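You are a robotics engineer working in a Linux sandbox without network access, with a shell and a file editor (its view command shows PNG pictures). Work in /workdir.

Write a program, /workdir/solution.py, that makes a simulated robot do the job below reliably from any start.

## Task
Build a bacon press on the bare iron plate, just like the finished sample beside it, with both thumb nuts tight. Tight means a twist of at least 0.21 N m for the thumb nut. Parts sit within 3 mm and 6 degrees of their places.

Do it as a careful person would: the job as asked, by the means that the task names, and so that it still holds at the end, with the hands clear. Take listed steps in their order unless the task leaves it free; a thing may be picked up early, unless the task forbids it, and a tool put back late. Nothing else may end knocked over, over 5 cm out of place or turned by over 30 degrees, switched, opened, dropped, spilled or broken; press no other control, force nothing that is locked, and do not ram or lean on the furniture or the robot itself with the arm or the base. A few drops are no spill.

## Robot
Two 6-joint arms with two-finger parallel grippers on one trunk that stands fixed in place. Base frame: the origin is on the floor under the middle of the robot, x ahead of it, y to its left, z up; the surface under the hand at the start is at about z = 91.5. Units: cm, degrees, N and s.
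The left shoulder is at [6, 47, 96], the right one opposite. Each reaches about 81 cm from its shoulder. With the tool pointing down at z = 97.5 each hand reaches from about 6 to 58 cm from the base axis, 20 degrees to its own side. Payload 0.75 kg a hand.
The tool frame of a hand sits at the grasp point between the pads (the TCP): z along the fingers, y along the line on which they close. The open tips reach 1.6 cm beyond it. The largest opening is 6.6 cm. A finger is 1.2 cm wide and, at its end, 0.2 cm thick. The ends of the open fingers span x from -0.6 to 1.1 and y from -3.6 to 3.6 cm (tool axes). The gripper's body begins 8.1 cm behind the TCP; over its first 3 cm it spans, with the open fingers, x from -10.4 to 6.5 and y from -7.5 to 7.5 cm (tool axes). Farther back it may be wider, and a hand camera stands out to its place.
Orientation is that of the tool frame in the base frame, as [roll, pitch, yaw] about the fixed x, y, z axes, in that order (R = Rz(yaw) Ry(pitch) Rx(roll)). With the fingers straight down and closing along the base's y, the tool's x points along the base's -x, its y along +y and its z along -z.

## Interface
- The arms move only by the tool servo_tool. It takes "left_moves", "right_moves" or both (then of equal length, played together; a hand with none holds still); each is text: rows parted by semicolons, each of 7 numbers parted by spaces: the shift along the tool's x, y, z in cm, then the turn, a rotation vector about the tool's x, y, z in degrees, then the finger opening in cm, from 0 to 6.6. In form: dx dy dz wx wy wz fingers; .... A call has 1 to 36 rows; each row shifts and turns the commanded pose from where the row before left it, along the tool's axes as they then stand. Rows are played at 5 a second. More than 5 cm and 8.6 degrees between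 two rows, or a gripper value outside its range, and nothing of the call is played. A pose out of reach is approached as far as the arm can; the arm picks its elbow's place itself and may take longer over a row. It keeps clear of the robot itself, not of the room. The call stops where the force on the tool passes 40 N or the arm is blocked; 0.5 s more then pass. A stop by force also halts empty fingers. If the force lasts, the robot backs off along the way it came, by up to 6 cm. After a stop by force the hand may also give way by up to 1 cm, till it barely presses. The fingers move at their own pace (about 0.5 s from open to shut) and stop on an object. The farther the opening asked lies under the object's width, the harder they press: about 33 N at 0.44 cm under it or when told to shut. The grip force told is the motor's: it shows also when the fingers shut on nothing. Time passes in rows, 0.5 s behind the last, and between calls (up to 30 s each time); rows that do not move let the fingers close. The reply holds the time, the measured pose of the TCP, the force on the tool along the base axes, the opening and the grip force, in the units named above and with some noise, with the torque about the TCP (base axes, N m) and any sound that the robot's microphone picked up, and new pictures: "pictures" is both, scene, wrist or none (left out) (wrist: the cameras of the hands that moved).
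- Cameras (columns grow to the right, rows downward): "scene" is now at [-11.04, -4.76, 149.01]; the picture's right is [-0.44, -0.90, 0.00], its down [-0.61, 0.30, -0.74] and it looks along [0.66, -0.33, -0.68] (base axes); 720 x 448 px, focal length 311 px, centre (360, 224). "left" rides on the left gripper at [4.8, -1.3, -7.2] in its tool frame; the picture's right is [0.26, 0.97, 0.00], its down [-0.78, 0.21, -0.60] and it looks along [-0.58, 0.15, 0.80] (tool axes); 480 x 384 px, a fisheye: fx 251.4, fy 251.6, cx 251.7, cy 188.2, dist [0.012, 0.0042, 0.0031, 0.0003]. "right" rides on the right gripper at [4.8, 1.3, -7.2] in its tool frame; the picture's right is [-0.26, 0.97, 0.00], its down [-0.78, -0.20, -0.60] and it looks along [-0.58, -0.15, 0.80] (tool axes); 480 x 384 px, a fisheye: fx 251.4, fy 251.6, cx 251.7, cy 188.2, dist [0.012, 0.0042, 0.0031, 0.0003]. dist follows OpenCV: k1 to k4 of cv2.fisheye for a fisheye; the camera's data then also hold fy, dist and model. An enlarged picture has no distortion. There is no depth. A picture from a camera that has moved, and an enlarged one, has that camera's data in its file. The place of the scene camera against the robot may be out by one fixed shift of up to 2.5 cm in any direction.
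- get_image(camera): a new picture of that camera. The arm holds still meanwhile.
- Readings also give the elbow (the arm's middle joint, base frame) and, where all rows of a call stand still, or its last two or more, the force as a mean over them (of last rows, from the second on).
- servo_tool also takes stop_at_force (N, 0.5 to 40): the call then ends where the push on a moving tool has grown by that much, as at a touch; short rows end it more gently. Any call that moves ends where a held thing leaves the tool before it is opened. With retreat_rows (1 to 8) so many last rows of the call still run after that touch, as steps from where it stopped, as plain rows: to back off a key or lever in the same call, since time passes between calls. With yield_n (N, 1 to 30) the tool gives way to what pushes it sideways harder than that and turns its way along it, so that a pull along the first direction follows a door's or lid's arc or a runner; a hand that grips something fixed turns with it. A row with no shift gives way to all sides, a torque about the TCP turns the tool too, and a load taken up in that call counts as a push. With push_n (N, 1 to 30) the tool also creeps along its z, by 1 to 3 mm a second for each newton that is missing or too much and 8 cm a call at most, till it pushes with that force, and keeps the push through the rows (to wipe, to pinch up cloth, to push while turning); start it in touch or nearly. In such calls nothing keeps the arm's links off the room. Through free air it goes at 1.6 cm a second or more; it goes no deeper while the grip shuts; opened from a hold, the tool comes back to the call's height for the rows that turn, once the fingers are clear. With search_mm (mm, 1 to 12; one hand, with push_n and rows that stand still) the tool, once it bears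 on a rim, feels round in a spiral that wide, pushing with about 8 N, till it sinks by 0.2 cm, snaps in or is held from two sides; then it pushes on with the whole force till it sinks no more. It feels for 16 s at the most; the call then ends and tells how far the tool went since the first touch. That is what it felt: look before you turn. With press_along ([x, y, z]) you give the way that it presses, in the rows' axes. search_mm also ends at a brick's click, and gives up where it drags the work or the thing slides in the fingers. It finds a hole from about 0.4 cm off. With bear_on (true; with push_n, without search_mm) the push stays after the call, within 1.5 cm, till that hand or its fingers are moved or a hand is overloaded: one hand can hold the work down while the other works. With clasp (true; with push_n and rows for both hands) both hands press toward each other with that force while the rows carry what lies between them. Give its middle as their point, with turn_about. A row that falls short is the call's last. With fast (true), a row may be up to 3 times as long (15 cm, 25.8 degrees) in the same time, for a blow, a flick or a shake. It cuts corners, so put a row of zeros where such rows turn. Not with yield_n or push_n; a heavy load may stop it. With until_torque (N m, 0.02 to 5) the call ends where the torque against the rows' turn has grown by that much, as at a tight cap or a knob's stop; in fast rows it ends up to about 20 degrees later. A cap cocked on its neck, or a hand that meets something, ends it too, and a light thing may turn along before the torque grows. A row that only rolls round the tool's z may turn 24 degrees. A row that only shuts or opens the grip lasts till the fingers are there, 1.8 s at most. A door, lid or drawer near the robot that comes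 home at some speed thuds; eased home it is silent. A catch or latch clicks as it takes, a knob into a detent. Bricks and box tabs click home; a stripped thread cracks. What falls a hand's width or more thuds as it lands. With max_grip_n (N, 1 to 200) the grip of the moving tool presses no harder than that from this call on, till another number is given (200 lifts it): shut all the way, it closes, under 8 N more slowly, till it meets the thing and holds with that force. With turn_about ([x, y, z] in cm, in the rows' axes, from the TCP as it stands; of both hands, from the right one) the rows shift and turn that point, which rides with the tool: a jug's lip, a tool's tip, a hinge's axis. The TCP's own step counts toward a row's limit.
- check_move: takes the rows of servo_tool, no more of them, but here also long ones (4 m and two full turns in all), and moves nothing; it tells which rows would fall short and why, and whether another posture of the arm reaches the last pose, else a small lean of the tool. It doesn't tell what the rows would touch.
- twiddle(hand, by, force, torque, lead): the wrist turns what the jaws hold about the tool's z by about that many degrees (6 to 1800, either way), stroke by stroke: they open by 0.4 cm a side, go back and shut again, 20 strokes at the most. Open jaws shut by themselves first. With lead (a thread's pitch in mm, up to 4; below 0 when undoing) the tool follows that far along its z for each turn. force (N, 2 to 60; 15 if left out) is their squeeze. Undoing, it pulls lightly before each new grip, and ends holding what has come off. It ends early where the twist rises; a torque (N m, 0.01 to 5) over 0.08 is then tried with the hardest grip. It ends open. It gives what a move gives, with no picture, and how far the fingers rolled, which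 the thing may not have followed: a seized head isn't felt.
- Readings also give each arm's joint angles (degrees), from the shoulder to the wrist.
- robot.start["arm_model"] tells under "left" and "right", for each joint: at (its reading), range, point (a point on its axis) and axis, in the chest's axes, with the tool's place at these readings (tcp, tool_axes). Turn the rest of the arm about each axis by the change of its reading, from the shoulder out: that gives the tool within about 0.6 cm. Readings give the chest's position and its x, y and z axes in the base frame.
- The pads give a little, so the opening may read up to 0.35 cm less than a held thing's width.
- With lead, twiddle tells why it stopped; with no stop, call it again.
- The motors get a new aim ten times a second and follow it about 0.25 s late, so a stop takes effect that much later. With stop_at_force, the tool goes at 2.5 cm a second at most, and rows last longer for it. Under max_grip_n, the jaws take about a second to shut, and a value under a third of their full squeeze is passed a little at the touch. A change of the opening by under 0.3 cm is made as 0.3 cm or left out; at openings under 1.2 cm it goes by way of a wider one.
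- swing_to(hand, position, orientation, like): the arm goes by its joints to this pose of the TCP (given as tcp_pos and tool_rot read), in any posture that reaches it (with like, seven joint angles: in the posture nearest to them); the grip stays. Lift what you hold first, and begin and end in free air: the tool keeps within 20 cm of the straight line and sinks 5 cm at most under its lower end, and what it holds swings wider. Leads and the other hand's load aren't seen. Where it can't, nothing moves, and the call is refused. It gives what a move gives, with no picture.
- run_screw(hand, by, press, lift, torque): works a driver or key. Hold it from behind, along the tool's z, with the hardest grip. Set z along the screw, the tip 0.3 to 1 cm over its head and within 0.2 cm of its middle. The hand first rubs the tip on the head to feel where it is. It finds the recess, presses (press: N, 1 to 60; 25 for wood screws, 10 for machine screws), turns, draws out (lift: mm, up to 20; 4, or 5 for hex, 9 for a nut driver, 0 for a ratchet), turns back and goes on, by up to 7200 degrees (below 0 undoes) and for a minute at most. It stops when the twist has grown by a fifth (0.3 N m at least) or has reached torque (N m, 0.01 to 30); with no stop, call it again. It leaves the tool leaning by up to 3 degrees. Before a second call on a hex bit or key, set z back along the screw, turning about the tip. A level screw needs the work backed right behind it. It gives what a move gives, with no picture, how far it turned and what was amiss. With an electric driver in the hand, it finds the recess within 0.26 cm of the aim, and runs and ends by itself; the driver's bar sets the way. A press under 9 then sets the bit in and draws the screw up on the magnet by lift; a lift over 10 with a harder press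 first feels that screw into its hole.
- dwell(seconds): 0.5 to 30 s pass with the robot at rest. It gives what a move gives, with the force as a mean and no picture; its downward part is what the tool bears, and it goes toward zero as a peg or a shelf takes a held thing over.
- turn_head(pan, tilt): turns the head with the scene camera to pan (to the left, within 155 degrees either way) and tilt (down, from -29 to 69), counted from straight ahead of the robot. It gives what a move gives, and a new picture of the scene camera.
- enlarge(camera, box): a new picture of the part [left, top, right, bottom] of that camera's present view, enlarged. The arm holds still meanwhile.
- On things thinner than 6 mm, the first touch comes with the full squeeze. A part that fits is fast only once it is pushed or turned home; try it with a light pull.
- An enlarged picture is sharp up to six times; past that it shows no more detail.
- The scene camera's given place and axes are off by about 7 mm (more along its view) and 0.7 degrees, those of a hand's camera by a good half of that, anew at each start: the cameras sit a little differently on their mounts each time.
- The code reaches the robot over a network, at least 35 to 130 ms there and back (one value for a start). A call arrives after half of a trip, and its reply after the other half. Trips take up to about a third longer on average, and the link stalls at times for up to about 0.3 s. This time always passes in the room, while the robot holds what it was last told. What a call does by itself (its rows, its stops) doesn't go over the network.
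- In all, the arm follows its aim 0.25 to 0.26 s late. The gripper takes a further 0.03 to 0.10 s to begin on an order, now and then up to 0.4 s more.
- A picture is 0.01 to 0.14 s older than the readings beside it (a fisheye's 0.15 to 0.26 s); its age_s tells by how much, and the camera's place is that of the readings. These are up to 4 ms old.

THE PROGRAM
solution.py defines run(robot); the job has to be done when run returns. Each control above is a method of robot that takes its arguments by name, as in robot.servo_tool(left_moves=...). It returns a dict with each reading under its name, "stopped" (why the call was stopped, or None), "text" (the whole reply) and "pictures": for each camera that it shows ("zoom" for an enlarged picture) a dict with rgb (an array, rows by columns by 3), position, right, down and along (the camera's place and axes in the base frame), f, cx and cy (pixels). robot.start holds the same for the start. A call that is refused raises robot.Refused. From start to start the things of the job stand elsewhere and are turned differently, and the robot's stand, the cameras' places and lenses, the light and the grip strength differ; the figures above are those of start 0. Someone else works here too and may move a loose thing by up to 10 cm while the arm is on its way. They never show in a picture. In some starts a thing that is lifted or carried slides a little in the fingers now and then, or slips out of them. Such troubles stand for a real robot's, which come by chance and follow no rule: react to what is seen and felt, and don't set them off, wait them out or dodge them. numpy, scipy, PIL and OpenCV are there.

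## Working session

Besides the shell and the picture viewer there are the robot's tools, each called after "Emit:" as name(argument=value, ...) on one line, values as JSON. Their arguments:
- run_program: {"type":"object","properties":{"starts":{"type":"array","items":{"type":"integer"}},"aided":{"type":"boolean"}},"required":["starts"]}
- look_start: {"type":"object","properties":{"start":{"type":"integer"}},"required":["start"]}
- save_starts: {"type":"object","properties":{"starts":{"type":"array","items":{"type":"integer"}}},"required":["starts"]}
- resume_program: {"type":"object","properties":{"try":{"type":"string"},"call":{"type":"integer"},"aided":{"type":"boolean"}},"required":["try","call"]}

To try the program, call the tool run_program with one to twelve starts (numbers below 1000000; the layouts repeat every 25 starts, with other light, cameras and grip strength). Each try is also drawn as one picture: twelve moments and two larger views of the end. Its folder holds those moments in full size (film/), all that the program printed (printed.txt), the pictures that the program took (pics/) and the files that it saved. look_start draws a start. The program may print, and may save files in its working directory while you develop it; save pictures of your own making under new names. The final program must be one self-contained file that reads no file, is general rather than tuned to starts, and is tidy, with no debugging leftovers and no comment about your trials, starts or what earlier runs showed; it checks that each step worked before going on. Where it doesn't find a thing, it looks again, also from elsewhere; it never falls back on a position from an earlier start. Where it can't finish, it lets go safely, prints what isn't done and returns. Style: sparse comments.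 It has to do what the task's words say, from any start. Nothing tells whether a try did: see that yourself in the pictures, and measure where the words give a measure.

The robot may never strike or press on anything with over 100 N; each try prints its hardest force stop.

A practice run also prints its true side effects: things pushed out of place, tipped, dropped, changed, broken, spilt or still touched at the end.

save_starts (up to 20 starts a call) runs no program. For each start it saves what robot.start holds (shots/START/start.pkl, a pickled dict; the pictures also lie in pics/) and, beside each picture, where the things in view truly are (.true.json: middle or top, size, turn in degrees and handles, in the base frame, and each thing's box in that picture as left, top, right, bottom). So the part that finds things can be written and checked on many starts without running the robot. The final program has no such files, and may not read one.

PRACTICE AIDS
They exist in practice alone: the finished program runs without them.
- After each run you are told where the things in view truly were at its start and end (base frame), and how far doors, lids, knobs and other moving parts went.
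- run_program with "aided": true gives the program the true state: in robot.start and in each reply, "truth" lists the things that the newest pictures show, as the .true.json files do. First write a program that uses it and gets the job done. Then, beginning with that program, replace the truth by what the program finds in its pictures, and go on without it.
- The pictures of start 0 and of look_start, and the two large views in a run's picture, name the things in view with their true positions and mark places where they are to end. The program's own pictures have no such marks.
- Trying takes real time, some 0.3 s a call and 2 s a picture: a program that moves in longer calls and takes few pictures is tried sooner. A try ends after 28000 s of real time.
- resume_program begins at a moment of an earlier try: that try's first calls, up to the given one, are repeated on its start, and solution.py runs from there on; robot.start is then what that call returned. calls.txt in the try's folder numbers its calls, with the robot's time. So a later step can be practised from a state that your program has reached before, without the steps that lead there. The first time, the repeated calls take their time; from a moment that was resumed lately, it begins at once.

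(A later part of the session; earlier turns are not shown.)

```bash
cd /workdir && grep -v " see \|offsets\|survey" runs/024_start38/dev.txt | head -60 | cut -c1-160
```

```text
 133 182.1 plan_mount weight[46.4  5. ] -> None 0.0s
 133 182.1 plan_relay weight[46.4  5. ] -> (16.12,(7.49,right,1.36,0.79,-0.00),T[ 54.  -48.   91.5],(4.05,right,0.39,0.79,-0.00)) 0.7s
 133 182.1 take weight[46.4  5. ] (7.49,right,1.36,0.79,-0.00)
 134 189.6  go r 23 [45.52  2.47 96.01] miss [-0.28  0.35  0.09] [ 0.5  0.1 -0.4 -0.8  0.1  0.7] F [3. 3. 5.] w 6.59
 136 190.9  go r 2 [46.09  3.87 94.15] miss [-0.22  0.03 -0.  ] [ 0.2 -0.2  0.2 -0.5  0.1  0.4] F [-14. -13.  -1.] w 6.59
 138 192.5  go r 3 [46.34  4.58 93.49] miss [-0.08  0.14 -0.02] [ 0.2  0.1 -0.1 -0.1 -0.1  0.2] F [-13. -14.  -0.] w 6.59
 139 193.5  go r 1 [46.2   4.69 93.54] miss [-0.23  0.24  0.02] [ 0.2  0.2 -0.4  0.3  0.4  0.1] F [-12. -11.   0.] w 6.59
 140 194.4  go r 1 [46.24  4.59 93.51] miss [-0.2   0.14 -0.  ] [ 0.2  0.  -0.1 -0.2  0.1  0.1] F [-10. -11.  -0.] w 6.59
 141 195.4  go r 1 [46.32  4.57 93.53] miss [-0.12  0.12  0.02] [ 0.1  0.1 -0.2  0.   0.1  0.3] F [-7. -8.  1.] w 6.56
 142 196.8  grip 0.0 w 5.18 20.0 moved [ 0.02 -0.01 -0.01]
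 143 200.8  go r 16 [42.51 -2.23 93.56] miss [-0.14  0.04  0.04] [ 0.2 -0.2  0.3  0.1 -0.2 -0.4] F [14. 14. -4.] w 5.18
 144 202.2  go r 3 [42.62 -2.65 96.42] miss [ 0.1  -0.42 -0.14] [-0.3 -0.3  0.5 -0.3  0.1 -0.5] F [  1.   0. -15.] w 5.18
 145 202.2 put_down T[ 54.  -48.   91.5] (4.05,right,0.39,0.79,-0.00) False
 147 213.3  go r 35 [ 53.76 -48.24  96.34] miss [ 0.21 -0.07 -0.16] [-0.3  0.6 -0.4  0.9  0.3 -0.6] F [ 0. -2. -1.] w 5.18
 149 214.7  go r 2 [ 53.67 -47.97  94.69] miss [ 0.12  0.18 -0.08] [ 0.2  0.3 -0.3 -0.1  0.1  0.6] F [ 2. -2.  0.] w 5.18
 150 216.1  go r 3 [ 53.65 -47.93  94.39] miss [0.1  0.22 0.28] [ 0.3 -0.2 -0.   0.6 -0.1  0.2] F [ 4. -2.  5.] w 5.18
 150 216.1  let_go right T[ 54.  -48.   91.5] [0.4  0.4  0.   0.   0.   0.05]
 151 217.9   grip 6.6 w 6.59 0.1 moved [-0.03 -0.03 -0.03]
 152 219.2  go r 3 [ 51.07 -48.56  96.66] miss [-0.32  0.3  -0.1 ] [ 0.2 -0.4  0.7  0.7  0.1 -0.5] F [13. -2. -3.] w 6.59
 154 223.6 go r 17 [ 30.21 -47.19 118.76] miss [ 0.2  -0.18 -0.24] [-0.4 -0.2  0.6  0.  -1.   0.2] F [ 3. -2. -3.] w 6.59
 158 223.6 plan_mount weight[ 54.2 -48.1] -> (2.23,weight[ 54.2 -48.1],(0.12,right,0.38,0.00,-0.00),(2.11,right,1.04,0.00,-0.00)) 0.1s
 158 223.6 take weight[ 54.2 -48.1] (0.12,right,0.38,0.00,-0.00)
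 159 228.6  go r 14 [ 54.63 -47.89  96.83] miss [0.09 0.08 0.08] [ 0.1 -0.1  0.1 -0.  -0.4  0.2] F [-2.  0.  3.] w 6.59
 161 230.0  go r 2 [ 54.37 -47.65  94.34] miss [-0.    0.23  0.09] [ 0.2 -0.3  0.4  0.2 -0.5  0.2] F [ 4. -0.  6.] w 6.59
 163 231.5  go r 3 [ 54.32 -47.65  93.56] miss [-0.01  0.23  0.21] [ 0.2 -0.4  0.2  0.1 -0.2  0. ] F [ 3. -0.  5.] w 6.59
 164 232.5  go r 1 [ 54.37 -47.75  93.25] miss [ 0.05  0.13 -0.11] [ 0.2  0.2 -0.2  0.   0.1 -0.1] F [4. 0. 8.] w 6.56
 165 233.9  grip 0.0 w 5.18 20.1 moved [-0.   -0.18  0.  ]
 166 235.3  go r 3 [ 54.39 -47.83  95.98] miss [ 0.02  0.11 -0.26] [ 0.   0.4 -0.2  0.3  0.2 -0.1] F [  1.   1. -15.] w 5.18
 167 235.3 mount weight[ 54.1 -48. ] 0 1.20 (2.11,right,1.04,0.00,-0.00)
 167 235.3  thread weight[ 54.1 -48. ] 0 1.04
 168 242.8   go r 17 [ 47.21 -36.96 105.29] miss [ 0.24 -0.01 -0.11] [-0.   0.5 -0.5 -0.1 -0.   0.2] F [ 2.  0. -1.] w 5.18
 173 245.9   go r 7 [ 40.82 -29.8  105.58] miss [0.13 0.04 0.18] [ 0.1 -0.1 -0.3 -0.2 -0.2  0.3] F [16.  7.  1.] w 5.18
 176 248.1   go r 4 [ 45.89 -33.01 105.69] miss [ 0.06 -0.19 -0.1 ] [-0.2  0.2 -0.  -0.1  0.1 -0.4] F [-15.  -5. -15.] w 5.18
 178 249.4    go r 2 [ 45.89 -32.91 105.48] miss [ 0.06 -0.09  0.19] [-0.2  0.1 -0.6  0.   0.5 -0.3] F [19.  6.  1.] w 5.18
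 179 250.6    go r 2 [ 45.85 -32.8  104.98] miss [0.02 0.02 0.09] [ 0.  -0.  -0.1 -0.   0.1 -0.1] F [18.  6. -0.] w 5.18
 180 252.1    go r 4 [ 45.88 -32.68 104.29] miss [0.06 0.14 0.1 ] [ 0.1  0.1 -0.3  0.1  0.   0.4] F [18.  6. -1.] w 5.18
 181 253.4    go r 3 [ 45.89 -32.67 103.69] miss [0.01 0.01 0.15] [ 0.1 -0.1 -0.1 -0.2  0.1  0. ] F [ 9.  2. -0.] w 5.18
 182 253.4    FELT weight 10.10 seen 10.10
 182 253.4   hop weight[ 45.8 -33.1] -> True 0.2s
 182 253.4  lower weight[ 45.8 -33.1] 1.20 1.04
 183 255.1   go r 3 [ 45.94 -32.65 102.52] miss [-0.01  0.11  0.11] [ 0.2  0.  -0.3 -0.1  0.2  0.2] F [-1. -1.  3.] w 5.18
 184 256.4   go r 3 [ 45.95 -32.66 102.49] miss [ 0.02 -0.01  1.27] [ 0.  -0.9 -1.2 -0.1  1.1  0.1] F [ 2.  1. 22.] w 5.18
 185 256.4   FELT weight 8.88 seen 8.89
 186 257.8    go r 2 [ 45.93 -32.65 102.51] miss [ 0.06  0.02 -0.79] [-0.1  1.   0.   0.1  0.1 -0.1] F [-17.  -5. -14.] w 5.18
 187 258.7    go r 1 [ 45.87 -32.7  102.89] miss [-0.01 -0.02 -0.  ] [-0.1 -0.   0.1  0.1 -0.  -0. ] F [18.  7. -2.] w 5.18
 188 260.1    go r 3 [ 45.87 -32.69 102.29] miss [ 0.   -0.02  0.1 ] [ 0.  -0.1 -0.1 -0.1  0.1  0.4] F [ 3. -2.  7.] w 5.18
 189 261.4    go r 3 [ 45.86 -32.75 101.92] miss [-0.01 -0.06  0.38] [-0.  -0.1 -0.6 -0.1  0.7  0. ] F [ 2. -1. 12.] w 5.18
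 190 261.4    FELT weight 8.31 seen 8.89
 190 261.4   hop weight[ 45.8 -33.1] -> False 0.2s
 191 263.1    go r 3 [ 46.02 -32.51 103.02] miss [-0.    0.08 -0.2 ] [-0.   0.2  0.1  0.3 -0.1  0.5] F [-19.  -9. -15.] w 5.18
 192 264.0    go r 1 [ 46.06 -32.52 102.66] miss [ 0.02  0.08 -0.16] [ 0.1  0.1  0.1 -0.1 -0.2  0.5] F [2. 4. 1.] w 5.18
 193 265.1    go r 1 [ 46.01 -32.57 102.85] miss [-0.03  0.02  0.03] [ 0.1  0.1 -0.2 -0.   0.3  0.2] F [-18.  -5. -13.] w 5.18
 194 266.4    go r 3 [ 45.96 -32.54 102.53] miss [-0.07  0.05  0.4 ] [ 0.2 -0.7  0.3 -0.1 -0.4 -0.3] F [17.  7.  2.] w 5.18
 195 268.2    go r 5 [ 45.95 -32.54 101.45] miss [-0.   -0.   -0.03] [ 0.1 -0.1  0.2 -0.1 -0.2  0.3] F [2. 0. 1.] w 5.18
 196 268.2    FELT weight 7.90 seen 8.48
 196 268.2   hop weight[ 45.8 -33.1] -> True 0.2s
 197 269.6   go r 2 [ 45.86 -32.83 101.  ] miss [-0.05  0.08  0.18] [ 0.1 -0.1 -0.2  0.1  0.2  0.2] F [16.  8. -2.] w 5.18
 198 270.9   go r 3 [ 45.88 -32.68  99.72] miss [0.02 0.15 0.01] [ 0.3  0.2 -0.3 -0.2  0.2 -0.5] F [2. 1. 0.] w 5.18
 199 272.3   go r 3 [ 45.89 -32.68  98.49] miss [0.01 0.01 0.05] [ 0.1  0.1 -0.2 -0.2  0.2  0. ] F [0. 2. 0.] w 5.18
 200 273.6   go r 3 [ 45.91 -32.65  97.2 ] miss [ 0.03  0.04 -0.01] [ 0.1  0.2 -0.2 -0.1  0.2  0.1] F [-0.  2.  0.] w 5.18
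```

```bash
cd /workdir && for s in 39 43 44 45 48; do echo "== $s"; grep -n "PRINT\|IDENT\|SOUND" runs/021_start$s/dev.txt | grep -v "arm stopped (stopped in row . (right hand): the force" | cut -c1-200; done; for s in 39 43 44 45 48; do echo "== $s"; grep "FELT" runs/021_start$s/dev.txt | awk '{printf "%s %s/%s; ", substr($4,1,2),$5,$7}'; echo; done
```

```text
== 39
163: 131 205.2 PRINT Setback: the weight is not where it was.
175: 140 218.1  IDENT weight {'weight': '0.82/1.00'} true [51.1 -5.7 92.1] err [1.43 0.06 0.  ] yaw 0.1 tilt 0/0.0
259: 187 285.3  IDENT weight {'weight': '0.80/1.00'} true [ 40.6 -53.3  92.1] err [ 1.5  -0.47  0.  ] yaw -0.1 tilt 0/0.0
1090: 880 1174.0 PRINT Setback: the fingers missed the nut.
1138: 924 1225.3 PRINT Setback: the fingers missed the nut.
1139: 924 1225.3 PRINT Giving up: too much has gone wrong
1144: 927 1235.4 PRINT Not done. Parts not mounted: none. Nuts not tight: 1.
== 43
380: 307 432.2 PRINT Setback: the left arm stopped (stopped in row 5 (left hand): the held thing left the tool; the commanded pose is now the measured one).
390: 317 445.1  IDENT shield {'shield': '0.69/1.00'} true [40.8 15.4 92. ] err [0.1  0.73 0.  ] yaw -0.3 tilt 0/0.0
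726: 591 765.1 PRINT Setback: the right arm stopped (stopped in row 3 (right hand): the held thing left the tool; the commanded pose is now the measured one).
741: 601 780.0  IDENT grip {'grip': '0.85/1.00', 'lying grip': '0.75/1.00'} true [ 64.4 -22.7  92.5] err [0.21 0.3  0.  ] yaw 0.8 tilt 0/0.0
973: 808 1139.9 PRINT The press is built and both nuts are tight.
== 44
789: 639 829.2 PRINT Setback: the grip does not lie on its seat.
1151: 953 1302.3 PRINT The press is built and both nuts are tight.
== 45
611: 474 616.1 PRINT Setback: the plate is not where it was.
646: 505 654.5 PRINT Setback: the plate is not where it was.
682: 537 693.9 PRINT Setback: the plate is not where it was.
718: 569 733.0 PRINT Setback: the plate is not where it was.
719: 569 733.0 PRINT Giving up: too much has gone wrong
731: 577 749.1 PRINT Not done. Parts not mounted: grip, nut, nut. Nuts not tight: 2.
== 48
125:  99 135.1 PRINT Setback: the right arm stopped (stopped in row 7 (right hand): the held thing left the tool; the commanded pose is now the measured one).
137: 108 144.5  IDENT lying spacer {'spacer': '0.14/1.00', 'lying spacer': '0.65/1.00'} true [ 58.1 -36.3  92.4] err [ 0.43 -0.46  0.8 ] yaw 88.9 tilt 90/0.0
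271: 212 306.9 PRINT Setback: the weight is not where it was.
280: 221 316.9  IDENT weight {'weight': '0.67/1.00'} true [ 37.1 -65.3  92.1] err [-0.01 -0.38  0.  ] yaw -0.1 tilt 0/0.0
513: 413 554.2  IDENT spacer {'spacer': '0.71/1.00', 'lying spacer': '0.32/1.00'} true [ 52.1 -55.4  93.2] err [ 0.29 -0.45  0.  ] tilt 180/0.0
883: 711 886.3 PRINT Setback: the right arm stopped (stopped in row 6 (right hand): the held thing left the tool; the commanded pose is now the measured one).
896: 720 898.0  IDENT upturned nut {'nut': '0.63/1.00', 'lying nut': '0.48/1.00', 'upturned nut': '0.64/1.00'} true [33.3 -3.9 92.2] err [ 0.23 -0.13  0.05] tilt 180/0.0
1041: 849 1105.8  IDENT lying nut {'nut': '0.24/1.00', 'lying nut': '0.67/1.00', 'upturned nut': '0.25/1.00'} true [33.2 -8.  92.9] err [ 0.9  -0.52 -0.65] yaw -88.7 tilt 90/0.0
1079: 881 1149.0  IDENT upturned nut {'nut': '0.62/1.00', 'lying nut': '0.48/1.00', 'upturned nut': '0.66/1.00'} true [ 33.2 -12.1  92.2] err [ 0.28 -0.63  0.05] tilt 180/0.0
1114: 911 1198.7  IDENT lying nut {'nut': '0.25/1.00', 'lying nut': '0.60/1.00', 'upturned nut': '0.28/1.00'} true [33.  -7.7 92.9] err [ 0.38 -0.45 -0.65] yaw -88.2 tilt 90/0.0
1151: 942 1240.9  IDENT nut {'nut': '0.75/1.00', 'lying nut': '0.48/1.00', 'upturned nut': '0.51/1.00'} true [ 34.2 -11.7  92.2] err [ 0.3  -0.47  0.05] tilt 0/0.0
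1237:1020 1380.2 PRINT The press is built and both nuts are tight.
== 39
we 10.85/10.91; we 10.88/10.89; we 10.47/10.45; we 8.86/8.88; we 8.86/8.89; we 8.29/8.86; we 8.82/8.87; we 7.93/7.98; we 1.22/1.28; sp 9.89/9.92; sp 2.44/2.41; sp 10.07/10.11; sp 2.42/2.45; sh 9.96/10.02; sh 9.95/10.05; sh 9.44/9.52; sh 7.98/8.04; sh 7.97/8.03; sh 7.20/7.78; sh 7.95/8.04; sh 7.96/8.04; sh 7.98/8.05; sh 7.98/8.05; sh 7.50/8.09; sh 7.99/8.04; sh 7.98/8.04; sh 7.32/8.00; sh 7.98/8.04; sh 7.38/7.44; sh 5.03/5.09; fe 9.91/9.96; fe 5.99/6.01; fe 10.22/10.21; fe 6.06/6.07; gr 10.99/10.98; gr 10.93/10.97; gr 10.05/10.86; gr 10.36/10.99; gr 9.82/9.89; gr 8.95/8.97; gr 9.12/9.26; gr 9.00/9.02; gr 8.97/9.00; gr 8.94/9.00; gr 8.17/8.21; gr 7.69/7.76; nu 10.20/10.24; nu 10.25/10.28; 
== 43
we 10.89/11.02; we 10.75/10.87; we 10.80/10.97; we 10.04/10.10; we 1.18/1.26; sp 9.85/9.85; sp 2.43/2.45; sp 9.65/9.63; sp 2.48/2.50; sh 9.41/9.59; sh 8.06/8.21; sh 8.07/8.22; sh 8.06/8.14; sh 8.03/8.14; sh 8.02/8.12; sh 8.02/8.22; sh 8.07/8.17; sh 8.07/8.14; sh 8.05/8.39; sh 8.15/8.35; sh 8.16/8.27; sh 8.11/8.12; sh 8.06/8.20; sh 8.11/8.12; sh 7.43/7.50; sh 6.17/6.21; sh 5.48/5.55; sh 5.31/5.31; sh 5.25/5.39; fe 10.00/10.00; fe 6.09/6.07; fe 10.09/10.07; fe 6.11/6.09; gr 10.11/10.20; gr 7.66/7.87; nu 10.39/10.36; nu 10.31/10.30; 
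== 44
we 10.04/10.07; we 8.77/8.82; we 8.74/8.81; we 8.22/8.75; we 8.19/8.74; we 7.86/8.04; we 1.10/1.22; sp 10.10/10.12; sp 2.48/2.50; sp 9.94/9.94; sp 2.48/2.52; sh 9.08/9.11; sh 8.10/8.18; sh 8.15/8.20; sh 7.29/7.96; sh 8.14/8.22; sh 8.16/8.25; sh 7.44/8.13; sh 7.46/7.69; sh 5.13/5.21; fe 9.98/10.01; fe 6.13/6.16; fe 10.07/10.12; fe 6.05/6.10; gr 9.97/10.01; gr 8.87/8.91; gr 9.46/9.48; gr 8.87/8.89; gr 8.90/8.92; gr 8.86/8.91; gr 8.88/8.91; gr 8.87/8.94; gr 8.87/8.92; gr 8.86/8.90; gr 8.87/8.95; gr 8.89/8.95; gr 8.87/8.93; gr 8.89/8.94; gr 8.86/8.94; gr 8.89/8.96; gr 8.86/8.94; gr 7.90/7.97; gr 7.68/7.71; gr 10.07/10.10; gr 8.81/8.86; gr 9.24/9.31; gr 8.83/8.88; gr 8.83/8.88; gr 8.80/8.87; gr 8.80/8.87; gr 8.82/8.88; gr 8.81/8.85; gr 8.05/8.09; gr 7.64/7.68; nu 10.34/10.33; nu 10.38/10.38; 
== 45
we 9.92/9.47; we 8.92/8.87; we 8.80/8.85; we 8.79/8.83; we 8.78/8.84; we 8.79/8.86; we 8.26/8.83; we 8.80/8.87; we 8.10/8.19; we 1.23/1.28; sp 9.97/9.94; sp 2.48/2.52; sp 10.19/10.18; sp 2.58/2.61; sh 9.20/9.21; sh 5.12/5.40; fe 10.05/10.03; fe 6.10/6.12; fe 9.99/10.01; fe 6.07/6.09; 
== 48
we 10.01/10.07; we 8.85/8.89; we 8.85/8.90; we 8.59/8.93; we 8.96/9.01; we 8.15/8.60; we 8.91/8.93; we 8.88/8.97; we 8.92/9.01; we 8.94/9.01; we 8.10/8.15; we 1.30/1.32; sp 9.96/9.96; sp 2.62/2.62; sp 10.04/10.04; sp 2.52/2.51; sh 9.39/9.46; sh 8.09/8.07; sh 8.02/8.14; sh 8.07/8.16; sh 7.20/7.62; sh 5.06/5.45; fe 10.04/10.02; fe 6.13/6.15; fe 9.96/9.98; fe 6.05/6.06; gr 9.86/9.87; gr 8.82/8.85; gr 9.10/9.11; gr 8.83/8.86; gr 8.83/8.87; gr 8.82/8.98; gr 8.87/8.91; gr 8.86/8.88; gr 8.86/8.92; gr 7.96/8.24; gr 7.64/7.87; nu 10.25/10.27; nu 10.23/10.24; 
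```

```bash
cd /workdir && sed -n 590,650p runs/021_start45/dev.txt | cut -c1-200
```

```text
 459 596.2 survey 0.5s real 1076 plate[ 39.6 -23.9] sample[57.1  7.5] grip[ 54.  -41.7] nut[37.8 -5.2] nut[ 54.  -34.2]
 459 596.2   offsets [-0.04  0.05 -0.8  -0.16  0.69 -0.5 ] [ 1.2   0.27 -0.65 -2.16  2.52  1.25] scene [ 0.34  2.65 -0.54] plate true [ 39.4 -23.8  96.9] err [ 0.2  -0.14  0.05] yaw 0.1 tilt 0/0.0
 459 596.2 plan_mount grip[ 54.  -41.7] -> (0.26,grip[ 54.  -41.7],(0.03,right,0.01,0.00,0.00),(0.23,right,1.38,0.00,-0.00)) 0.0s
 459 596.2 take grip[ 54.  -41.7] (0.03,right,0.01,0.00,0.00)
 460 601.2  go r 14 [ 54.31 -41.24  97.89] miss [-0.02  0.43  0.14] [ 0.5 -0.1 -0.2 -0.1  0.1  0.5] F [2. 0. 5.] w 4.36
 461 601.2  see grip OK 0.80 0.77 sd [0.42 0.39 0.22] d [-0.01 -0.07  0.07] [-0.  -0.2 -0.1] true [ 53.6 -41.4  92.5] err [ 0.31 -0.3  -0.  ] yaw 0.2 tilt 0/0.0
 462 602.9  go r 3 [ 54.19 -41.34  94.55] miss [-0.06  0.36  0.1 ] [ 0.4 -0.1  0.   0.   0.   0.1] F [2. 1. 4.] w 4.36
 463 602.9  see grip OK 0.76 0.74 sd [0.09 0.08 0.13] d [ 0.01 -0.01  0.01] [-0.  -0.2 -0. ] true [ 53.6 -41.4  92.5] err [ 0.26 -0.29 -0.  ] yaw 0.2 tilt 0/0.0
 464 604.7  go r 3 [ 54.12 -41.46  93.36] miss [-0.07  0.23 -0.19] [ 0.2  0.2  0.   0.2  0.1 -0.4] F [ 7.  0. 10.] w 4.34
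 465 605.7  go r 1 [ 54.09 -41.56  93.52] miss [-0.11  0.13 -0.03] [ 0.1  0.1 -0.1  0.1  0.4 -0.1] F [-15.  -1.  -2.] w 4.36
 466 606.7  go r 1 [ 54.27 -41.56  93.54] miss [ 0.07  0.13 -0.01] [ 0.2  0.   0.  -0.1 -0.3  0.1] F [-5.  0.  2.] w 4.36
 467 607.7  go r 1 [ 54.13 -41.61  93.56] miss [-0.07  0.08  0.01] [ 0.1  0.1 -0.1 -0.   0.3  0. ] F [-16.  -1.  -2.] w 4.36
 468 609.2  grip 0.0 w 2.68 33.0 moved [ 0.01 -0.01 -0.  ]
 469 610.8  go r 4 [ 54.05 -41.78  96.38] miss [-0.09 -0.16 -0.18] [-0.2  0.1  0.2  0.   0.1 -0.2] F [ 0.  0. -7.] w 2.68
 470 610.8  see grip OK 0.86 0.50 sd [0.15 0.15 0.34] d [-0.04  0.02  0.14] [ 0.7  0.2 -0.2] true [ 53.6 -41.4  95.3] err [ 0.15 -0.35  0.16] yaw 0.2 tilt 0/0.9
 470 610.8 mount grip[ 53.7 -41.7] 0 7.70 (0.23,right,1.38,0.00,-0.00)
 470 610.8  thread grip[ 53.7 -41.7] 0 1.38
 471 616.1   go r 20 [ 36.6  -22.95 105.92] miss [-0.11  0.12  0.28] [ 0.6 -0.4 -0.1 -0.6 -0.1  0.6] F [9. 7. 2.] w 2.68
 472 616.1   see grip OK 0.80 0.48 sd [0.1  0.09 0.31] d [-0.05  0.02  0.08] [ 0.2  0.6 -0. ] true [ 36.6 -23.1 104.8] err [-0.03 -0.05  0.27] yaw 0.0 tilt 1/0.9
 473 616.1   see plate FAIL 0.91 0.15 sd [0.32 0.4  0.15] d [0. 0. 0.] [0. 0. 0.] true [ 39.4 -23.8  96.9] err [ 0.2  -0.15  0.05] yaw 0.0 tilt 0/0.0
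 474 616.1   see plate FAIL 0.91 0.15 sd [0.91 0.94 0.44] d [0. 0. 0.] [0. 0. 0.] true [ 39.4 -23.8  96.9] err [ 0.2  -0.15  0.05] yaw 0.0 tilt 0/0.0
 474 616.1 PRINT Setback: the plate is not where it was.
 474 616.1 recover
 475 621.0 go r 16 [ 30.03 -47.57 118.81] miss [ 0.03 -0.57 -0.19] [-1.8  0.   0.4  0.5 -0.2 -0.8] F [8. 1. 4.] w 2.68
 479 621.0 survey 0.4s real 1121 plate[ 39.6 -23.9] sample[57.1  7.5] nut[37.8 -5.2] nut[ 54.  -34.2]
 479 621.0   offsets [ 0.02  0.11 -0.73 -0.07  0.89 -0.48] [ 1.19  0.28 -0.66 -2.16  2.53  1.25] scene [ 0.34  2.67 -0.53] plate true [ 39.4 -23.8  96.9] err [ 0.2  -0.15  0.05] yaw 0.0 tilt 0/0.0
 479 621.0 put_down T[ 42.  -48.   91.5] (0.01,right,-0.00,0.00,-0.00)
 480 626.1  go r 13 [ 42.32 -47.44  96.57] miss [-0.02  0.57  0.07] [ 0.7 -0.2  0.1  0.4 -0.  -0.1] F [ 1. -1.  4.] w 2.68
 481 626.1  see grip OK 0.88 0.50 sd [0.09 0.08 0.31] d [-0.01 -0.02 -0.04] [-0.6 -0.7  0. ] true [ 41.8 -47.1  95.5] err [ 0.14 -0.33  0.19] yaw -0.2 tilt 1/0.9
 482 627.9  go r 3 [ 42.28 -47.6   93.86] miss [-0.09  0.42 -0.04] [ 0.5 -0.   0.1  0.2  0.1 -0.1] F [2. 1. 5.] w 2.68
 483 629.3  go r 3 [ 42.34 -47.67  93.52] miss [-0.04  0.35  0.28] [ 0.4 -0.4 -0.1  0.3  0.3 -0.1] F [ 0.  3. 15.] w 2.68
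 483 629.3  let_go right T[ 42.  -48.   91.5] [0.4  0.4  0.   0.   0.   0.05]
 484 631.1   grip 4.4 w 4.38 0.1 moved [-0.   -0.01  0.02]
 485 632.5  go r 3 [ 42.2  -47.95  97.61] miss [-0.12 -0.28 -0.13] [-0.3 -0.1  0.4 -0.2 -0.2  0.2] F [ 0.  1. -6.] w 4.38
 486 632.5  see grip OK 0.82 0.76 sd [0.77 0.76 0.42] d [-0.07  0.39  0.12] [ 0.2 -0.4  0.1] true [ 41.8 -47.3  92.5] err [ 0.02 -0.48  0.  ] yaw -0.6 tilt 0/0.0
 487 636.0 go r 12 [ 30.04 -47.28 119.02] miss [ 0.04 -0.28  0.02] [-0.7  0.1 -0.2  0.1  0.1  0. ] F [ 1. -0. -6.] w 4.38
 491 636.0 survey 0.5s real 1151 plate[ 39.6 -24. ] sample[57.1  7.5] grip[ 41.9 -47.5] nut[37.8 -5.2] nut[ 54.  -34.2]
 491 636.0   offsets [-0.07  0.29 -0.7  -0.28  1.08 -0.46] [ 1.19  0.28 -0.67 -2.16  2.53  1.25] scene [ 0.35  2.66 -0.52] plate true [ 39.4 -23.8  96.9] err [ 0.21 -0.17  0.05] yaw 0.0 tilt 0/0.0
 491 636.0 plan_mount grip[ 41.9 -47.5] -> (0.24,grip[ 41.9 -47.5],(0.01,right,0.01,0.00,-0.00),(0.23,right,1.38,0.00,-0.00)) 0.0s
 491 636.0 take grip[ 41.9 -47.5] (0.01,right,0.01,0.00,-0.00)
 492 640.7  go r 12 [ 42.31 -47.3   97.85] miss [0.09 0.2  0.1 ] [ 0.2 -0.2 -0.   0.2 -0.2  0.1] F [ 1. -1.  5.] w 4.38
 493 640.7  see grip OK 0.84 0.76 sd [0.45 0.48 0.19] d [-0.04 -0.28 -0.04] [-0.4 -0.1 -0.1] true [ 41.8 -47.3  92.5] err [ 0.02 -0.26 -0.  ] yaw -0.4 tilt 0/0.0
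 494 642.4  go r 3 [ 42.18 -47.25  94.51] miss [0.01 0.31 0.06] [ 0.4 -0.  -0.1  0.2  0.1  0. ] F [ 2. -0.  5.] w 4.38
 495 642.4  see grip OK 0.79 0.73 sd [0.08 0.07 0.12] d [ 0.01 -0.04 -0.01] [-0.1 -0.2 -0. ] true [ 41.8 -47.3  92.5] err [-0.02 -0.26 -0.  ] yaw -0.4 tilt 0/0.0
 496 644.1  go r 3 [ 42.11 -47.41  93.54] miss [ 0.    0.16 -0.02] [ 0.3  0.1 -0.1 -0.1  0.2  0.1] F [2. 1. 4.] w 4.38
 497 645.1  go r 1 [ 42.03 -47.43  93.51] miss [-0.08  0.14 -0.04] [ 0.3  0.1  0.  -0.1  0.2  0. ] F [-8.  0. -0.] w 4.38
 498 646.1  go r 1 [ 42.07 -47.45  93.54] miss [-0.04  0.11 -0.01] [ 0.2 -0.   0.   0.   0.1 -0.1] F [-9.  0. -1.] w 4.38
 499 647.6  grip 0.0 w 2.68 32.8 moved [ 0.11 -0.07  0.04]
 500 649.2  go r 4 [ 42.18 -47.59  96.41] miss [ 0.   -0.07 -0.17] [-0.1  0.1  0.2 -0.1 -0.3  0.2] F [ 1.  1. -8.] w 2.68
 501 649.2  see grip OK 0.88 0.52 sd [0.15 0.15 0.34] d [0.11 0.02 0.13] [ 0.4  0.5 -0.4] true [ 41.9 -47.3  95.3] err [-0.   -0.24  0.14] yaw 0.2 tilt 0/0.5
 501 649.2 mount grip[ 41.9 -47.5] 0 7.70 (0.23,right,1.38,0.00,-0.00)
 501 649.2  thread grip[ 41.9 -47.5] 0 1.38
 502 654.5   go r 20 [ 36.64 -22.86 106.23] miss [-0.09  0.3   0.57] [ 0.9 -0.2 -0.8 -0.9  0.4  0.9] F [10.  7.  5.] w 2.68
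 503 654.5   see grip OK 0.84 0.50 sd [0.09 0.09 0.31] d [0.01 0.02 0.01] [ 0.6  0.1 -0.1] true [ 36.8 -22.8 105.2] err [-0.17 -0.22  0.07] yaw -0.1 tilt 1/0.5
 504 654.5   see plate FAIL 0.92 0.11 sd [0.35 0.44 0.16] d [0. 0. 0.] [0. 0. 0.] true [ 39.4 -23.8  96.9] err [ 0.21 -0.19  0.05] yaw 0.0 tilt 0/0.0
 505 654.5   see plate FAIL 0.92 0.11 sd [0.92 0.95 0.44] d [0. 0. 0.] [0. 0. 0.] true [ 39.4 -23.8  96.9] err [ 0.21 -0.19  0.05] yaw 0.0 tilt 0/0.0
 505 654.5 PRINT Setback: the plate is not where it was.
 505 654.5 recover
 506 659.5 go r 16 [ 30.15 -47.52 118.73] miss [ 0.15 -0.52 -0.27] [-1.6  0.3  0.3  0.5 -0.2 -0.7] F [10.  1.  6.] w 2.68
 510 659.5 survey 0.5s real 1199 plate[ 39.6 -24. ] sample[57.1  7.5] nut[37.8 -5.3] nut[ 54.  -34.2]
 510 659.5   offsets [ 0.05  0.4  -0.89  0.2   1.49 -0.48] [ 1.18  0.29 -0.68 -2.16  2.54  1.25] scene [ 0.36  2.67 -0.51] plate true [ 39.4 -23.8  96.9] err [ 0.21 -0.19  0.05] yaw 0.0 tilt 0/0.0
```

```bash
cd /workdir && sed -n 1040,1140p runs/021_start39/dev.txt | cut -c1-220 | grep -v "offsets"
```

```text
 834 1087.8   roll -170.3 order -170.0 twist -0.02 [ 44.19 -21.24 103.27] w 4.37 [([42.8, -25.9, 96.9], -92.0, 0), ([42.9, -25.8, 100.1], -92.0, 0), ([42.7, -30.6, 101.8], -161.0, 0), ([43.0, -21.2, 102.3], 88.0, 0)]
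 835 1088.8   grip 0.0 w 2.73 27.2 moved [ 0.04 -0.06 -0.01]
 836 1094.2   roll 168.3 order 170.0 twist 0.02 [ 44.25 -21.28 103.19] w 2.71 [([42.8, -25.9, 96.9], -92.0, 0), ([42.9, -25.8, 100.1], -92.0, 0), ([42.7, -30.6, 101.8], -161.0, 0), ([42.9, -21.2, 102.2], 112.0, 0)]
 837 1095.5   grip 4.4 w 4.42 0.1 moved [-0.07  0.02  0.03]
 838 1099.3   roll -170.8 order -170.0 twist -0.03 [ 44.19 -21.3  103.22] w 4.42 [([42.8, -25.9, 96.9], -92.0, 0), ([42.9, -25.8, 100.1], -92.0, 0), ([42.7, -30.6, 101.8], -161.0, 0), ([42.9, -21.2, 102.2], 112.0, 0)]
 839 1100.3   go r 1 [ 44.22 -21.26 103.31] miss [ 0.03  0.04 -0.09] [-0.  -0.1  0.3  0.1 -0.4 -0.2] F [-9. -6. -7.] w 4.42
 840 1101.3   grip 0.0 w 2.75 26.8 moved [0.03 0.01 0.1 ]
 841 1106.3   roll 168.2 order 170.0 twist 0.04 [ 44.26 -21.25 103.35] w 2.75 [([42.8, -25.9, 96.9], -92.0, 0), ([42.9, -25.8, 100.1], -92.0, 0), ([42.7, -30.6, 101.8], -161.0, 0), ([42.9, -21.2, 102.1], 132.0, 0)]
 842 1107.3   grip 4.4 w 4.46 0.1 moved [0.05 0.01 0.01]
 843 1111.1   roll -170.6 order -170.0 twist 0.00 [ 44.25 -21.23 103.51] w 4.46 [([42.8, -25.9, 96.9], -92.0, 0), ([42.9, -25.8, 100.1], -92.0, 0), ([42.7, -30.6, 101.8], -161.0, 0), ([42.9, -21.2, 102.1], 132.0, 0)]
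 844 1112.1   grip 0.0 w 2.68 27.0 moved [ 0.05 -0.    0.01]
 845 1117.9   roll 168.3 order 170.0 twist 0.03 [ 44.3  -21.21 103.48] w 2.68 [([42.8, -25.9, 96.9], -92.0, 0), ([42.9, -25.8, 100.1], -92.0, 0), ([42.7, -30.6, 101.8], -161.0, 0), ([42.9, -21.2, 102.0], 151.0, 0)]
 846 1118.9   grip 4.4 w 4.38 0.0 moved [-0.05  0.06  0.01]
 847 1122.5   roll -170.8 order -170.0 twist 0.00 [ 44.28 -21.17 103.53] w 4.38 [([42.8, -25.9, 96.9], -92.0, 0), ([42.9, -25.8, 100.1], -92.0, 0), ([42.7, -30.6, 101.8], -161.0, 0), ([42.9, -21.2, 102.0], 151.0, 0)]
 848 1123.5   grip 0.0 w 2.71 27.0 moved [ 0.03 -0.03  0.  ]
 849 1129.0   roll 167.9 order 170.0 twist -0.00 [ 44.3  -21.18 103.5 ] w 2.68 [([42.8, -25.9, 96.9], -91.0, 0), ([42.9, -25.8, 100.1], -92.0, 0), ([42.7, -30.6, 101.8], -161.0, 0), ([42.9, -21.2, 101.9], 176.0, 0)]
 850 1130.0   grip 4.4 w 4.38 0.1 moved [ 0.02 -0.01  0.01]
 851 1133.6   roll -170.9 order -170.0 twist 0.05 [ 44.39 -21.14 103.55] w 4.38 [([42.8, -25.9, 96.9], -91.0, 0), ([42.9, -25.8, 100.1], -92.0, 0), ([42.7, -30.6, 101.8], -161.0, 0), ([42.9, -21.2, 101.9], 176.0, 0)]
 852 1134.6   grip 0.0 w 2.73 26.4 moved [ 0.02 -0.05  0.01]
 853 1141.6   STOPPED stopped in row 22 (right hand): the torque grew by the amount asked; the commanded pose is now the measured one
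 853 1141.6   roll 149.3 order 149.3 twist -0.19 [ 44.34 -21.05 103.54] w 2.67 [([42.8, -25.8, 96.9], -91.0, 0), ([42.9, -25.8, 100.1], -92.0, 0), ([42.7, -30.5, 101.8], -161.0, 0), ([42.9, -21.1, 101.8], -134.0, 0)]
 854 1142.6    roll 150.4 order 152.3 twist 0.24 [ 44.34 -21.05 103.55] w 2.67 [([42.8, -25.8, 96.9], -91.0, 0), ([42.9, -25.8, 100.1], -92.0, 0), ([42.7, -30.5, 101.8], -161.0, 0), ([42.9, -21.1, 101.8], -135.0, 0)]
 855 1143.8    roll 156.4 order 158.3 twist 0.19 [ 44.37 -21.04 103.55] w 2.67 [([42.8, -25.8, 96.9], -91.0, 0), ([42.9, -25.8, 100.1], -92.0, 0), ([42.7, -30.5, 101.8], -161.0, 0), ([42.9, -21.1, 101.8], -141.0, 0)]
 856 1145.0    roll 162.2 order 164.3 twist 0.24 [ 44.39 -21.04 103.54] w 2.67 [([42.8, -25.8, 96.9], -91.0, 0), ([42.9, -25.8, 100.1], -92.0, 0), ([42.7, -30.5, 101.8], -161.0, 0), ([42.9, -21.1, 101.8], -145.0, 0)]
 857 1146.2    roll 168.2 order 170.3 twist 0.28 [ 44.39 -21.06 103.51] w 2.67 [([42.8, -25.8, 96.9], -91.0, 0), ([42.9, -25.8, 100.1], -92.0, 0), ([42.7, -30.5, 101.8], -161.0, 0), ([42.9, -21.1, 101.8], -149.0, 0)]
 857 1146.2   tighten 0.03 -> (0.20,0.16,0.21,0.25) 0.0s
 859 1148.4   grip 4.4 w 4.37 0.0 moved [-0.02  0.05  0.02]
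 860 1152.1   roll -170.4 order -170.0 twist 0.01 [ 44.4  -20.98 103.59] w 4.37 [([42.8, -25.8, 96.9], -91.0, 0), ([42.9, -25.8, 100.1], -92.0, 0), ([42.7, -30.5, 101.8], -161.0, 0), ([42.9, -21.1, 101.8], -149.0, 0)]
 861 1153.1   go r 1 [ 44.46 -20.93 103.55] miss [0.06 0.05 0.15] [-0.  -0.1 -0.2  0.  -0.1 -0.5] F [8. 6. 6.] w 4.37
 862 1154.1   grip 0.0 w 2.68 27.5 moved [ 0.08 -0.16 -0.08]
 863 1155.1   STOPPED stopped in row 2 (right hand): the torque grew by the amount asked; the commanded pose is now the measured one
 863 1155.1   roll -166.3 order -166.3 twist -0.22 [ 44.56 -21.08 103.47] w 2.68 [([42.8, -25.8, 96.9], -91.0, 0), ([42.9, -25.7, 100.1], -92.0, 0), ([42.7, -30.5, 101.8], -161.0, 0), ([42.9, -21.1, 101.8], -145.0, 0)]
 864 1155.9    roll -165.5 order -163.3 twist 0.27 [ 44.56 -21.07 103.47] w 2.67 [([42.8, -25.8, 96.9], -91.0, 0), ([42.9, -25.7, 100.1], -92.0, 0), ([42.7, -30.5, 101.8], -161.0, 0), ([42.9, -21.1, 101.8], -146.0, 0)]
 865 1157.1    roll -159.9 order -157.3 twist 0.29 [ 44.59 -21.09 103.44] w 2.67 [([42.8, -25.8, 96.9], -91.0, 0), ([42.9, -25.7, 100.1], -92.0, 0), ([42.7, -30.5, 101.8], -161.0, 0), ([42.9, -21.1, 101.8], -149.0, 0)]
 866 1158.3    roll -153.6 order -151.3 twist 0.33 [ 44.62 -21.12 103.45] w 2.67 [([42.8, -25.8, 96.9], -91.0, 0), ([42.9, -25.7, 100.1], -92.0, 0), ([42.7, -30.5, 101.8], -161.0, 0), ([42.9, -21.1, 101.8], -153.0, 0)]
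 867 1159.3    roll -149.8 order -148.3 twist 0.09 [ 44.66 -21.16 103.48] w 2.64 [([42.8, -25.8, 96.9], -91.0, 0), ([42.9, -25.7, 100.1], -92.0, 0), ([42.7, -30.5, 101.8], -161.0, 0), ([42.9, -21.1, 101.8], -153.0, 0)]
 867 1159.3   tighten 0.03 -> (0.24,0.25,0.29,0.06) 0.0s
 869 1161.3   grip 4.4 w 4.44 0.1 moved [-0.05 -0.02  0.14]
 870 1162.1   roll -170.7 order -170.0 twist -0.02 [ 44.61 -21.15 103.64] w 4.44 [([42.8, -25.8, 96.9], -91.0, 0), ([42.9, -25.7, 100.1], -92.0, 0), ([42.7, -30.5, 101.8], -161.0, 0), ([42.9, -21.1, 101.8], -153.0, 0)]
 871 1163.1   go r 1 [ 44.62 -21.14 103.43] miss [0.01 0.01 0.03] [-0.  -0.1  0.1  0.1 -0.1 -0.4] F [10.  6.  6.] w 4.44
 872 1164.8   grip 0.0 w 2.67 27.2 moved [-0.04  0.07 -0.02]
 873 1165.8   STOPPED stopped in row 3 (right hand): the torque grew by the amount asked; the commanded pose is now the measured one
 873 1165.8   roll -164.2 order -164.2 twist -0.31 [ 44.79 -21.05 103.48] w 2.23 [([42.5, -25.9, 96.9], -89.0, 0), ([42.5, -25.8, 100.1], -90.0, 0), ([42.5, -30.6, 101.8], -159.0, 0), ([42.4, -21.2, 101.8], -157.0, 0)]
 874 1166.6    roll -163.8 order -161.2 twist 0.14 [ 44.8  -21.02 103.49] w 2.08 [([42.4, -25.9, 96.9], -89.0, 0), ([42.5, -25.9, 100.1], -90.0, 0), ([42.5, -30.6, 101.8], -159.0, 0), ([42.4, -21.2, 101.8], -157.0, 0)]
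 875 1168.4    roll -157.2 order -155.2 twist -0.02 [ 44.91 -21.12 103.48] w 1.88 [([42.4, -25.9, 96.9], -89.0, 0), ([42.4, -25.9, 100.1], -89.0, 0), ([42.5, -30.6, 101.8], -158.0, 0), ([42.3, -21.2, 101.8], -157.0, 0)]
 876 1169.6    roll -151.3 order -149.2 twist -0.08 [ 45.02 -21.23 103.47] w 1.69 [([42.4, -25.9, 96.9], -89.0, 0), ([42.4, -25.9, 100.1], -89.0, 0), ([42.5, -30.6, 101.8], -158.0, 0), ([42.3, -21.2, 101.8], -157.0, 0)]
 876 1169.6   tighten 0.03 -> (0.11,-0.05,-0.11) 0.0s
 878 1171.7   grip 4.4 w 4.37 0.1 moved [-0.03 -0.04  0.03]
 879 1172.5   roll -171.2 order -170.0 twist -0.00 [ 44.86 -21.2  103.53] w 4.37 [([42.4, -25.9, 96.9], -89.0, 0), ([42.4, -25.9, 100.1], -89.0, 0), ([42.5, -30.6, 101.8], -158.0, 0), ([42.3, -21.2, 101.8], -157.0, 0)]
 880 1174.0   grip 0.0 w 0.0 21.7 moved [-0.   0.3  0.3]
 880 1174.0 PRINT Setback: the fingers missed the nut.
 880 1174.0 recover
 881 1175.1  grip 1.6 w 1.6 0.0 moved [ 0.02 -0.09  0.01]
 882 1176.3  go r 2 [ 44.93 -21.01 106.55] miss [ 0.05 -0.03 -0.15] [-0.1  0.2 -0.   0.   0.  -0.9] F [-16.  -9. -10.] w 1.6
 883 1183.7 go r 33 [ 30.91 -47.6  118.93] miss [ 0.9  -0.6  -0.07] [-2.   1.9 -1.5  0.8  0.2 -3.3] F [11.  0.  8.] w 1.6
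 887 1183.7 survey 0.4s real 2443 plate[ 43.8 -26.3] sample[58.7 12.8]
 888 1188.6 go r 14 [ 43.11 -21.38 107.44] miss [-0.59  0.15  0.44] [ 0.7 -0.9  0.5 -0.3  0.2 -0.5] F [16. 10.  8.] w 4.39
 889 1188.6 see nut OK 0.59 1.00 sd [0.36 0.42 0.67] d [0.02 0.36 0.09] [0.6 0.  0.5] true [ 42.  -21.5 101.8] err [ 1.36 -0.07  0.25] tilt 0/0.5
 890 1190.4 go r 3 [ 43.04 -21.46 104.32] miss [-0.4   0.05  0.02] [ 0.3 -0.4  0.5 -0.   0.2 -0.3] F [16. 11.  6.] w 4.39
 891 1190.4 see nut OK 0.64 1.00 sd [0.09 0.13 0.27] d [-0.01 -0.04 -0.05] [-0. -0. -0.] true [ 42.  -21.5 101.8] err [ 1.39 -0.08  0.2 ] tilt 0/0.4
 892 1192.2 go r 3 [ 43.2  -21.43 103.39] miss [-0.26  0.09  0.05] [ 0.3 -0.2  0.2  0.   0.2 -0.1] F [ 3.  3. -3.] w 4.39
 893 1193.2 go r 1 [ 43.39 -21.52 103.4 ] miss [-0.06  0.01  0.05] [-0.1 -0.1 -0.   0.3  0.1 -0.1] F [13. 10.  6.] w 4.39
 894 1194.2 grip 0.0 w 2.71 27.1 moved [ 0.03 -0.07  0.  ]
 894 1194.2 run_down nut[ 43.4 -21.6] 9.70
 895 1195.1  STOPPED stopped in row 2 (right hand): the torque grew by the amount asked; the commanded pose is now the measured one
 895 1195.1  roll 0.6 order 0.6 twist -0.16 [ 43.43 -21.59 103.42] w 2.76 [([42.1, -26.2, 96.9], -88.0, 0), ([42.2, -26.1, 100.1], -88.0, 0), ([42.3, -30.9, 101.8], -157.0, 0), ([42.0, -21.5, 101.8], -156.0, 0)]
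 896 1196.0   roll 1.0 order 3.6 twist 0.31 [ 43.45 -21.57 103.42] w 2.73 [([42.1, -26.2, 96.9], -88.0, 0), ([42.2, -26.1, 100.1], -88.0, 0), ([42.3, -30.9, 101.8], -157.0, 0), ([42.0, -21.5, 101.8], -156.0, 0)]
 897 1196.8   roll 4.4 order 6.6 twist 0.33 [ 43.45 -21.57 103.42] w 2.75 [([42.1, -26.2, 96.9], -88.0, 0), ([42.2, -26.1, 100.1], -88.0, 0), ([42.3, -30.9, 101.8], -157.0, 0), ([42.0, -21.5, 101.8], -156.0, 0)]
 898 1197.6   roll 7.2 order 9.6 twist 0.30 [ 43.45 -21.58 103.41] w 2.75 [([42.1, -26.2, 96.9], -88.0, 0), ([42.2, -26.1, 100.1], -88.0, 0), ([42.3, -30.9, 101.8], -157.0, 0), ([42.0, -21.5, 101.8], -157.0, 0)]
 899 1198.6   roll 13.6 order 15.6 twist 0.23 [ 43.45 -21.59 103.42] w 2.75 [([42.1, -26.2, 96.9], -88.0, 0), ([42.2, -26.1, 100.1], -88.0, 0), ([42.3, -30.9, 101.8], -157.0, 0), ([42.0, -21.5, 101.8], -157.0, 0)]
 900 1199.8   roll 20.2 order 21.6 twist 0.10 [ 43.45 -21.6  103.42] w 2.7 [([42.1, -26.2, 96.9], -88.0, 0), ([42.2, -26.1, 100.1], -88.0, 0), ([42.3, -30.9, 101.8], -157.0, 0), ([42.0, -21.5, 101.8], -157.0, 0)]
 900 1199.8  tighten 0.05 -> (0.26,0.28,0.25,0.18,0.05) 0.0s
 902 1201.9  grip 4.4 w 4.39 0.2 moved [-0.    0.02  0.03]
 903 1204.3  roll -170.3 order -170.0 twist 0.01 [ 43.5  -21.37 103.48] w 4.39 [([42.1, -26.2, 96.9], -88.0, 0), ([42.2, -26.1, 100.1], -88.0, 0), ([42.3, -30.9, 101.8], -157.0, 0), ([42.0, -21.5, 101.8], -157.0, 0)]
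 904 1205.3  grip 0.0 w 2.75 27.1 moved [ 0.07 -0.11 -0.01]
 905 1206.3  STOPPED stopped in row 2 (right hand): the torque grew by the amount asked; the commanded pose is now the measured one
 905 1206.3  roll -167.1 order -167.1 twist -0.30 [ 43.62 -21.51 103.49] w 2.68 [([42.1, -26.2, 96.9], -88.0, 0), ([42.2, -26.1, 100.1], -88.0, 0), ([42.3, -30.9, 101.8], -157.0, 0), ([42.0, -21.5, 101.8], -151.0, 0)]
 906 1207.1   roll -166.6 order -164.1 twist 0.19 [ 43.62 -21.5  103.49] w 2.68 [([42.1, -26.2, 96.9], -88.0, 0), ([42.2, -26.1, 100.1], -88.0, 0), ([42.3, -30.9, 101.8], -157.0, 0), ([42.0, -21.5, 101.8], -150.0, 0)]
 907 1208.3   roll -160.6 order -158.1 twist 0.26 [ 43.58 -21.51 103.49] w 2.67 [([42.1, -26.2, 96.9], -88.0, 0), ([42.2, -26.1, 100.1], -88.0, 0), ([42.3, -30.9, 101.8], -157.0, 0), ([42.0, -21.5, 101.8], -151.0, 0)]
 908 1209.5   roll -154.9 order -152.1 twist 0.38 [ 43.59 -21.52 103.49] w 2.68 [([42.1, -26.2, 96.9], -88.0, 0), ([42.2, -26.1, 100.1], -88.0, 0), ([42.3, -30.9, 101.8], -157.0, 0), ([42.0, -21.5, 101.8], -152.0, 0)]
 909 1210.5   roll -151.8 order -149.1 twist 0.33 [ 43.64 -21.53 103.48] w 2.68 [([42.1, -26.2, 96.9], -88.0, 0), ([42.2, -26.1, 100.1], -88.0, 0), ([42.3, -30.9, 101.8], -157.0, 0), ([42.0, -21.5, 101.8], -153.0, 0)]
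 910 1211.3   roll -149.0 order -146.1 twist 0.37 [ 43.66 -21.54 103.49] w 2.7 [([42.1, -26.2, 96.9], -88.0, 0), ([42.2, -26.1, 100.1], -88.0, 0), ([42.3, -30.9, 101.8], -157.0, 0), ([42.0, -21.5, 101.8], -154.0, 0)]
 911 1212.1   roll -145.5 order -143.1 twist 0.11 [ 43.69 -21.59 103.49] w 2.68 [([42.1, -26.2, 96.9], -88.0, 0), ([42.2, -26.1, 100.1], -88.0, 0), ([42.3, -30.9, 101.8], -157.0, 0), ([41.9, -21.5, 101.8], -154.0, 0)]
 911 1212.1  tighten 0.05 -> (0.14,0.21,0.33,0.28,0.32,0.06) 0.0s
 913 1213.9  grip 4.4 w 4.37 0.0 moved [-0.13  0.14  0.02]
 914 1214.9  roll -170.9 order -170.0 twist 0.00 [ 43.62 -21.39 103.52] w 4.37 [([42.1, -26.2, 96.9], -88.0, 0), ([42.2, -26.1, 100.1], -88.0, 0), ([42.3, -30.9, 101.8], -157.0, 0), ([41.9, -21.5, 101.8], -154.0, 0)]
 915 1215.9  grip 0.0 w 2.68 27.1 moved [ 0.01 -0.01  0.  ]
 916 1217.0  STOPPED stopped in row 3 (right hand): the torque grew by the amount asked; the commanded pose is now the measured one
 916 1217.0  roll -160.9 order -160.9 twist -0.21 [ 43.81 -21.33 103.59] w 1.83 [([41.5, -26.2, 96.9], -85.0, 0), ([41.6, -26.2, 100.1], -85.0, 0), ([42.0, -30.9, 101.8], -154.0, 0), ([41.1, -21.6, 101.8], -151.0, 0)]
 917 1217.8   roll -160.5 order -157.9 twist 0.36 [ 43.8  -21.32 103.59] w 1.83 [([41.5, -26.2, 96.9], -85.0, 0), ([41.6, -26.2, 100.1], -85.0, 0), ([42.0, -30.9, 101.8], -154.0, 0), ([41.1, -21.6, 101.8], -151.0, 0)]
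 918 1218.7   roll -156.4 order -154.9 twist -0.12 [ 43.88 -21.46 103.61] w 1.65 [([41.5, -26.2, 96.9], -85.0, 0), ([41.6, -26.2, 100.1], -85.0, 0), ([42.0, -30.9, 101.8], -154.0, 0), ([41.1, -21.6, 101.8], -152.0, 0)]
 919 1219.9   roll -150.4 order -148.9 twist 0.03 [ 43.97 -21.61 103.6 ] w 1.4 [([41.5, -26.2, 96.9], -85.0, 0), ([41.6, -26.2, 100.1], -85.0, 0), ([41.9, -30.9, 101.8], -154.0, 0), ([41.1, -21.6, 101.8], -152.0, 0)]
 919 1219.9  tighten 0.05 -> (0.31,-0.17,-0.02) 0.0s
 921 1221.9  grip 4.4 w 4.37 0.1 moved [-0.03  0.05  0.  ]
 922 1222.8  roll -170.7 order -170.0 twist 0.01 [ 43.98 -21.57 103.6 ] w 4.37 [([41.5, -26.2, 96.9], -85.0, 0), ([41.6, -26.2, 100.1], -85.0, 0), ([41.9, -30.9, 101.8], -154.0, 0), ([41.1, -21.6, 101.8], -152.0, 0)]
 923 1223.8  go r 1 [ 43.94 -21.56 103.53] miss [-0.04  0.01  0.13] [ 0.  -0.1 -0.2 -0.   0.2 -0.6] F [10.  7.  5.] w 4.37
 924 1225.3  grip 0.0 w 1.29 27.2 moved [-0.04  0.37  0.01]
 924 1225.3 PRINT Setback: the fingers missed the nut.
 924 1225.3 PRINT Giving up: too much has gone wrong
 924 1225.3 recover
```

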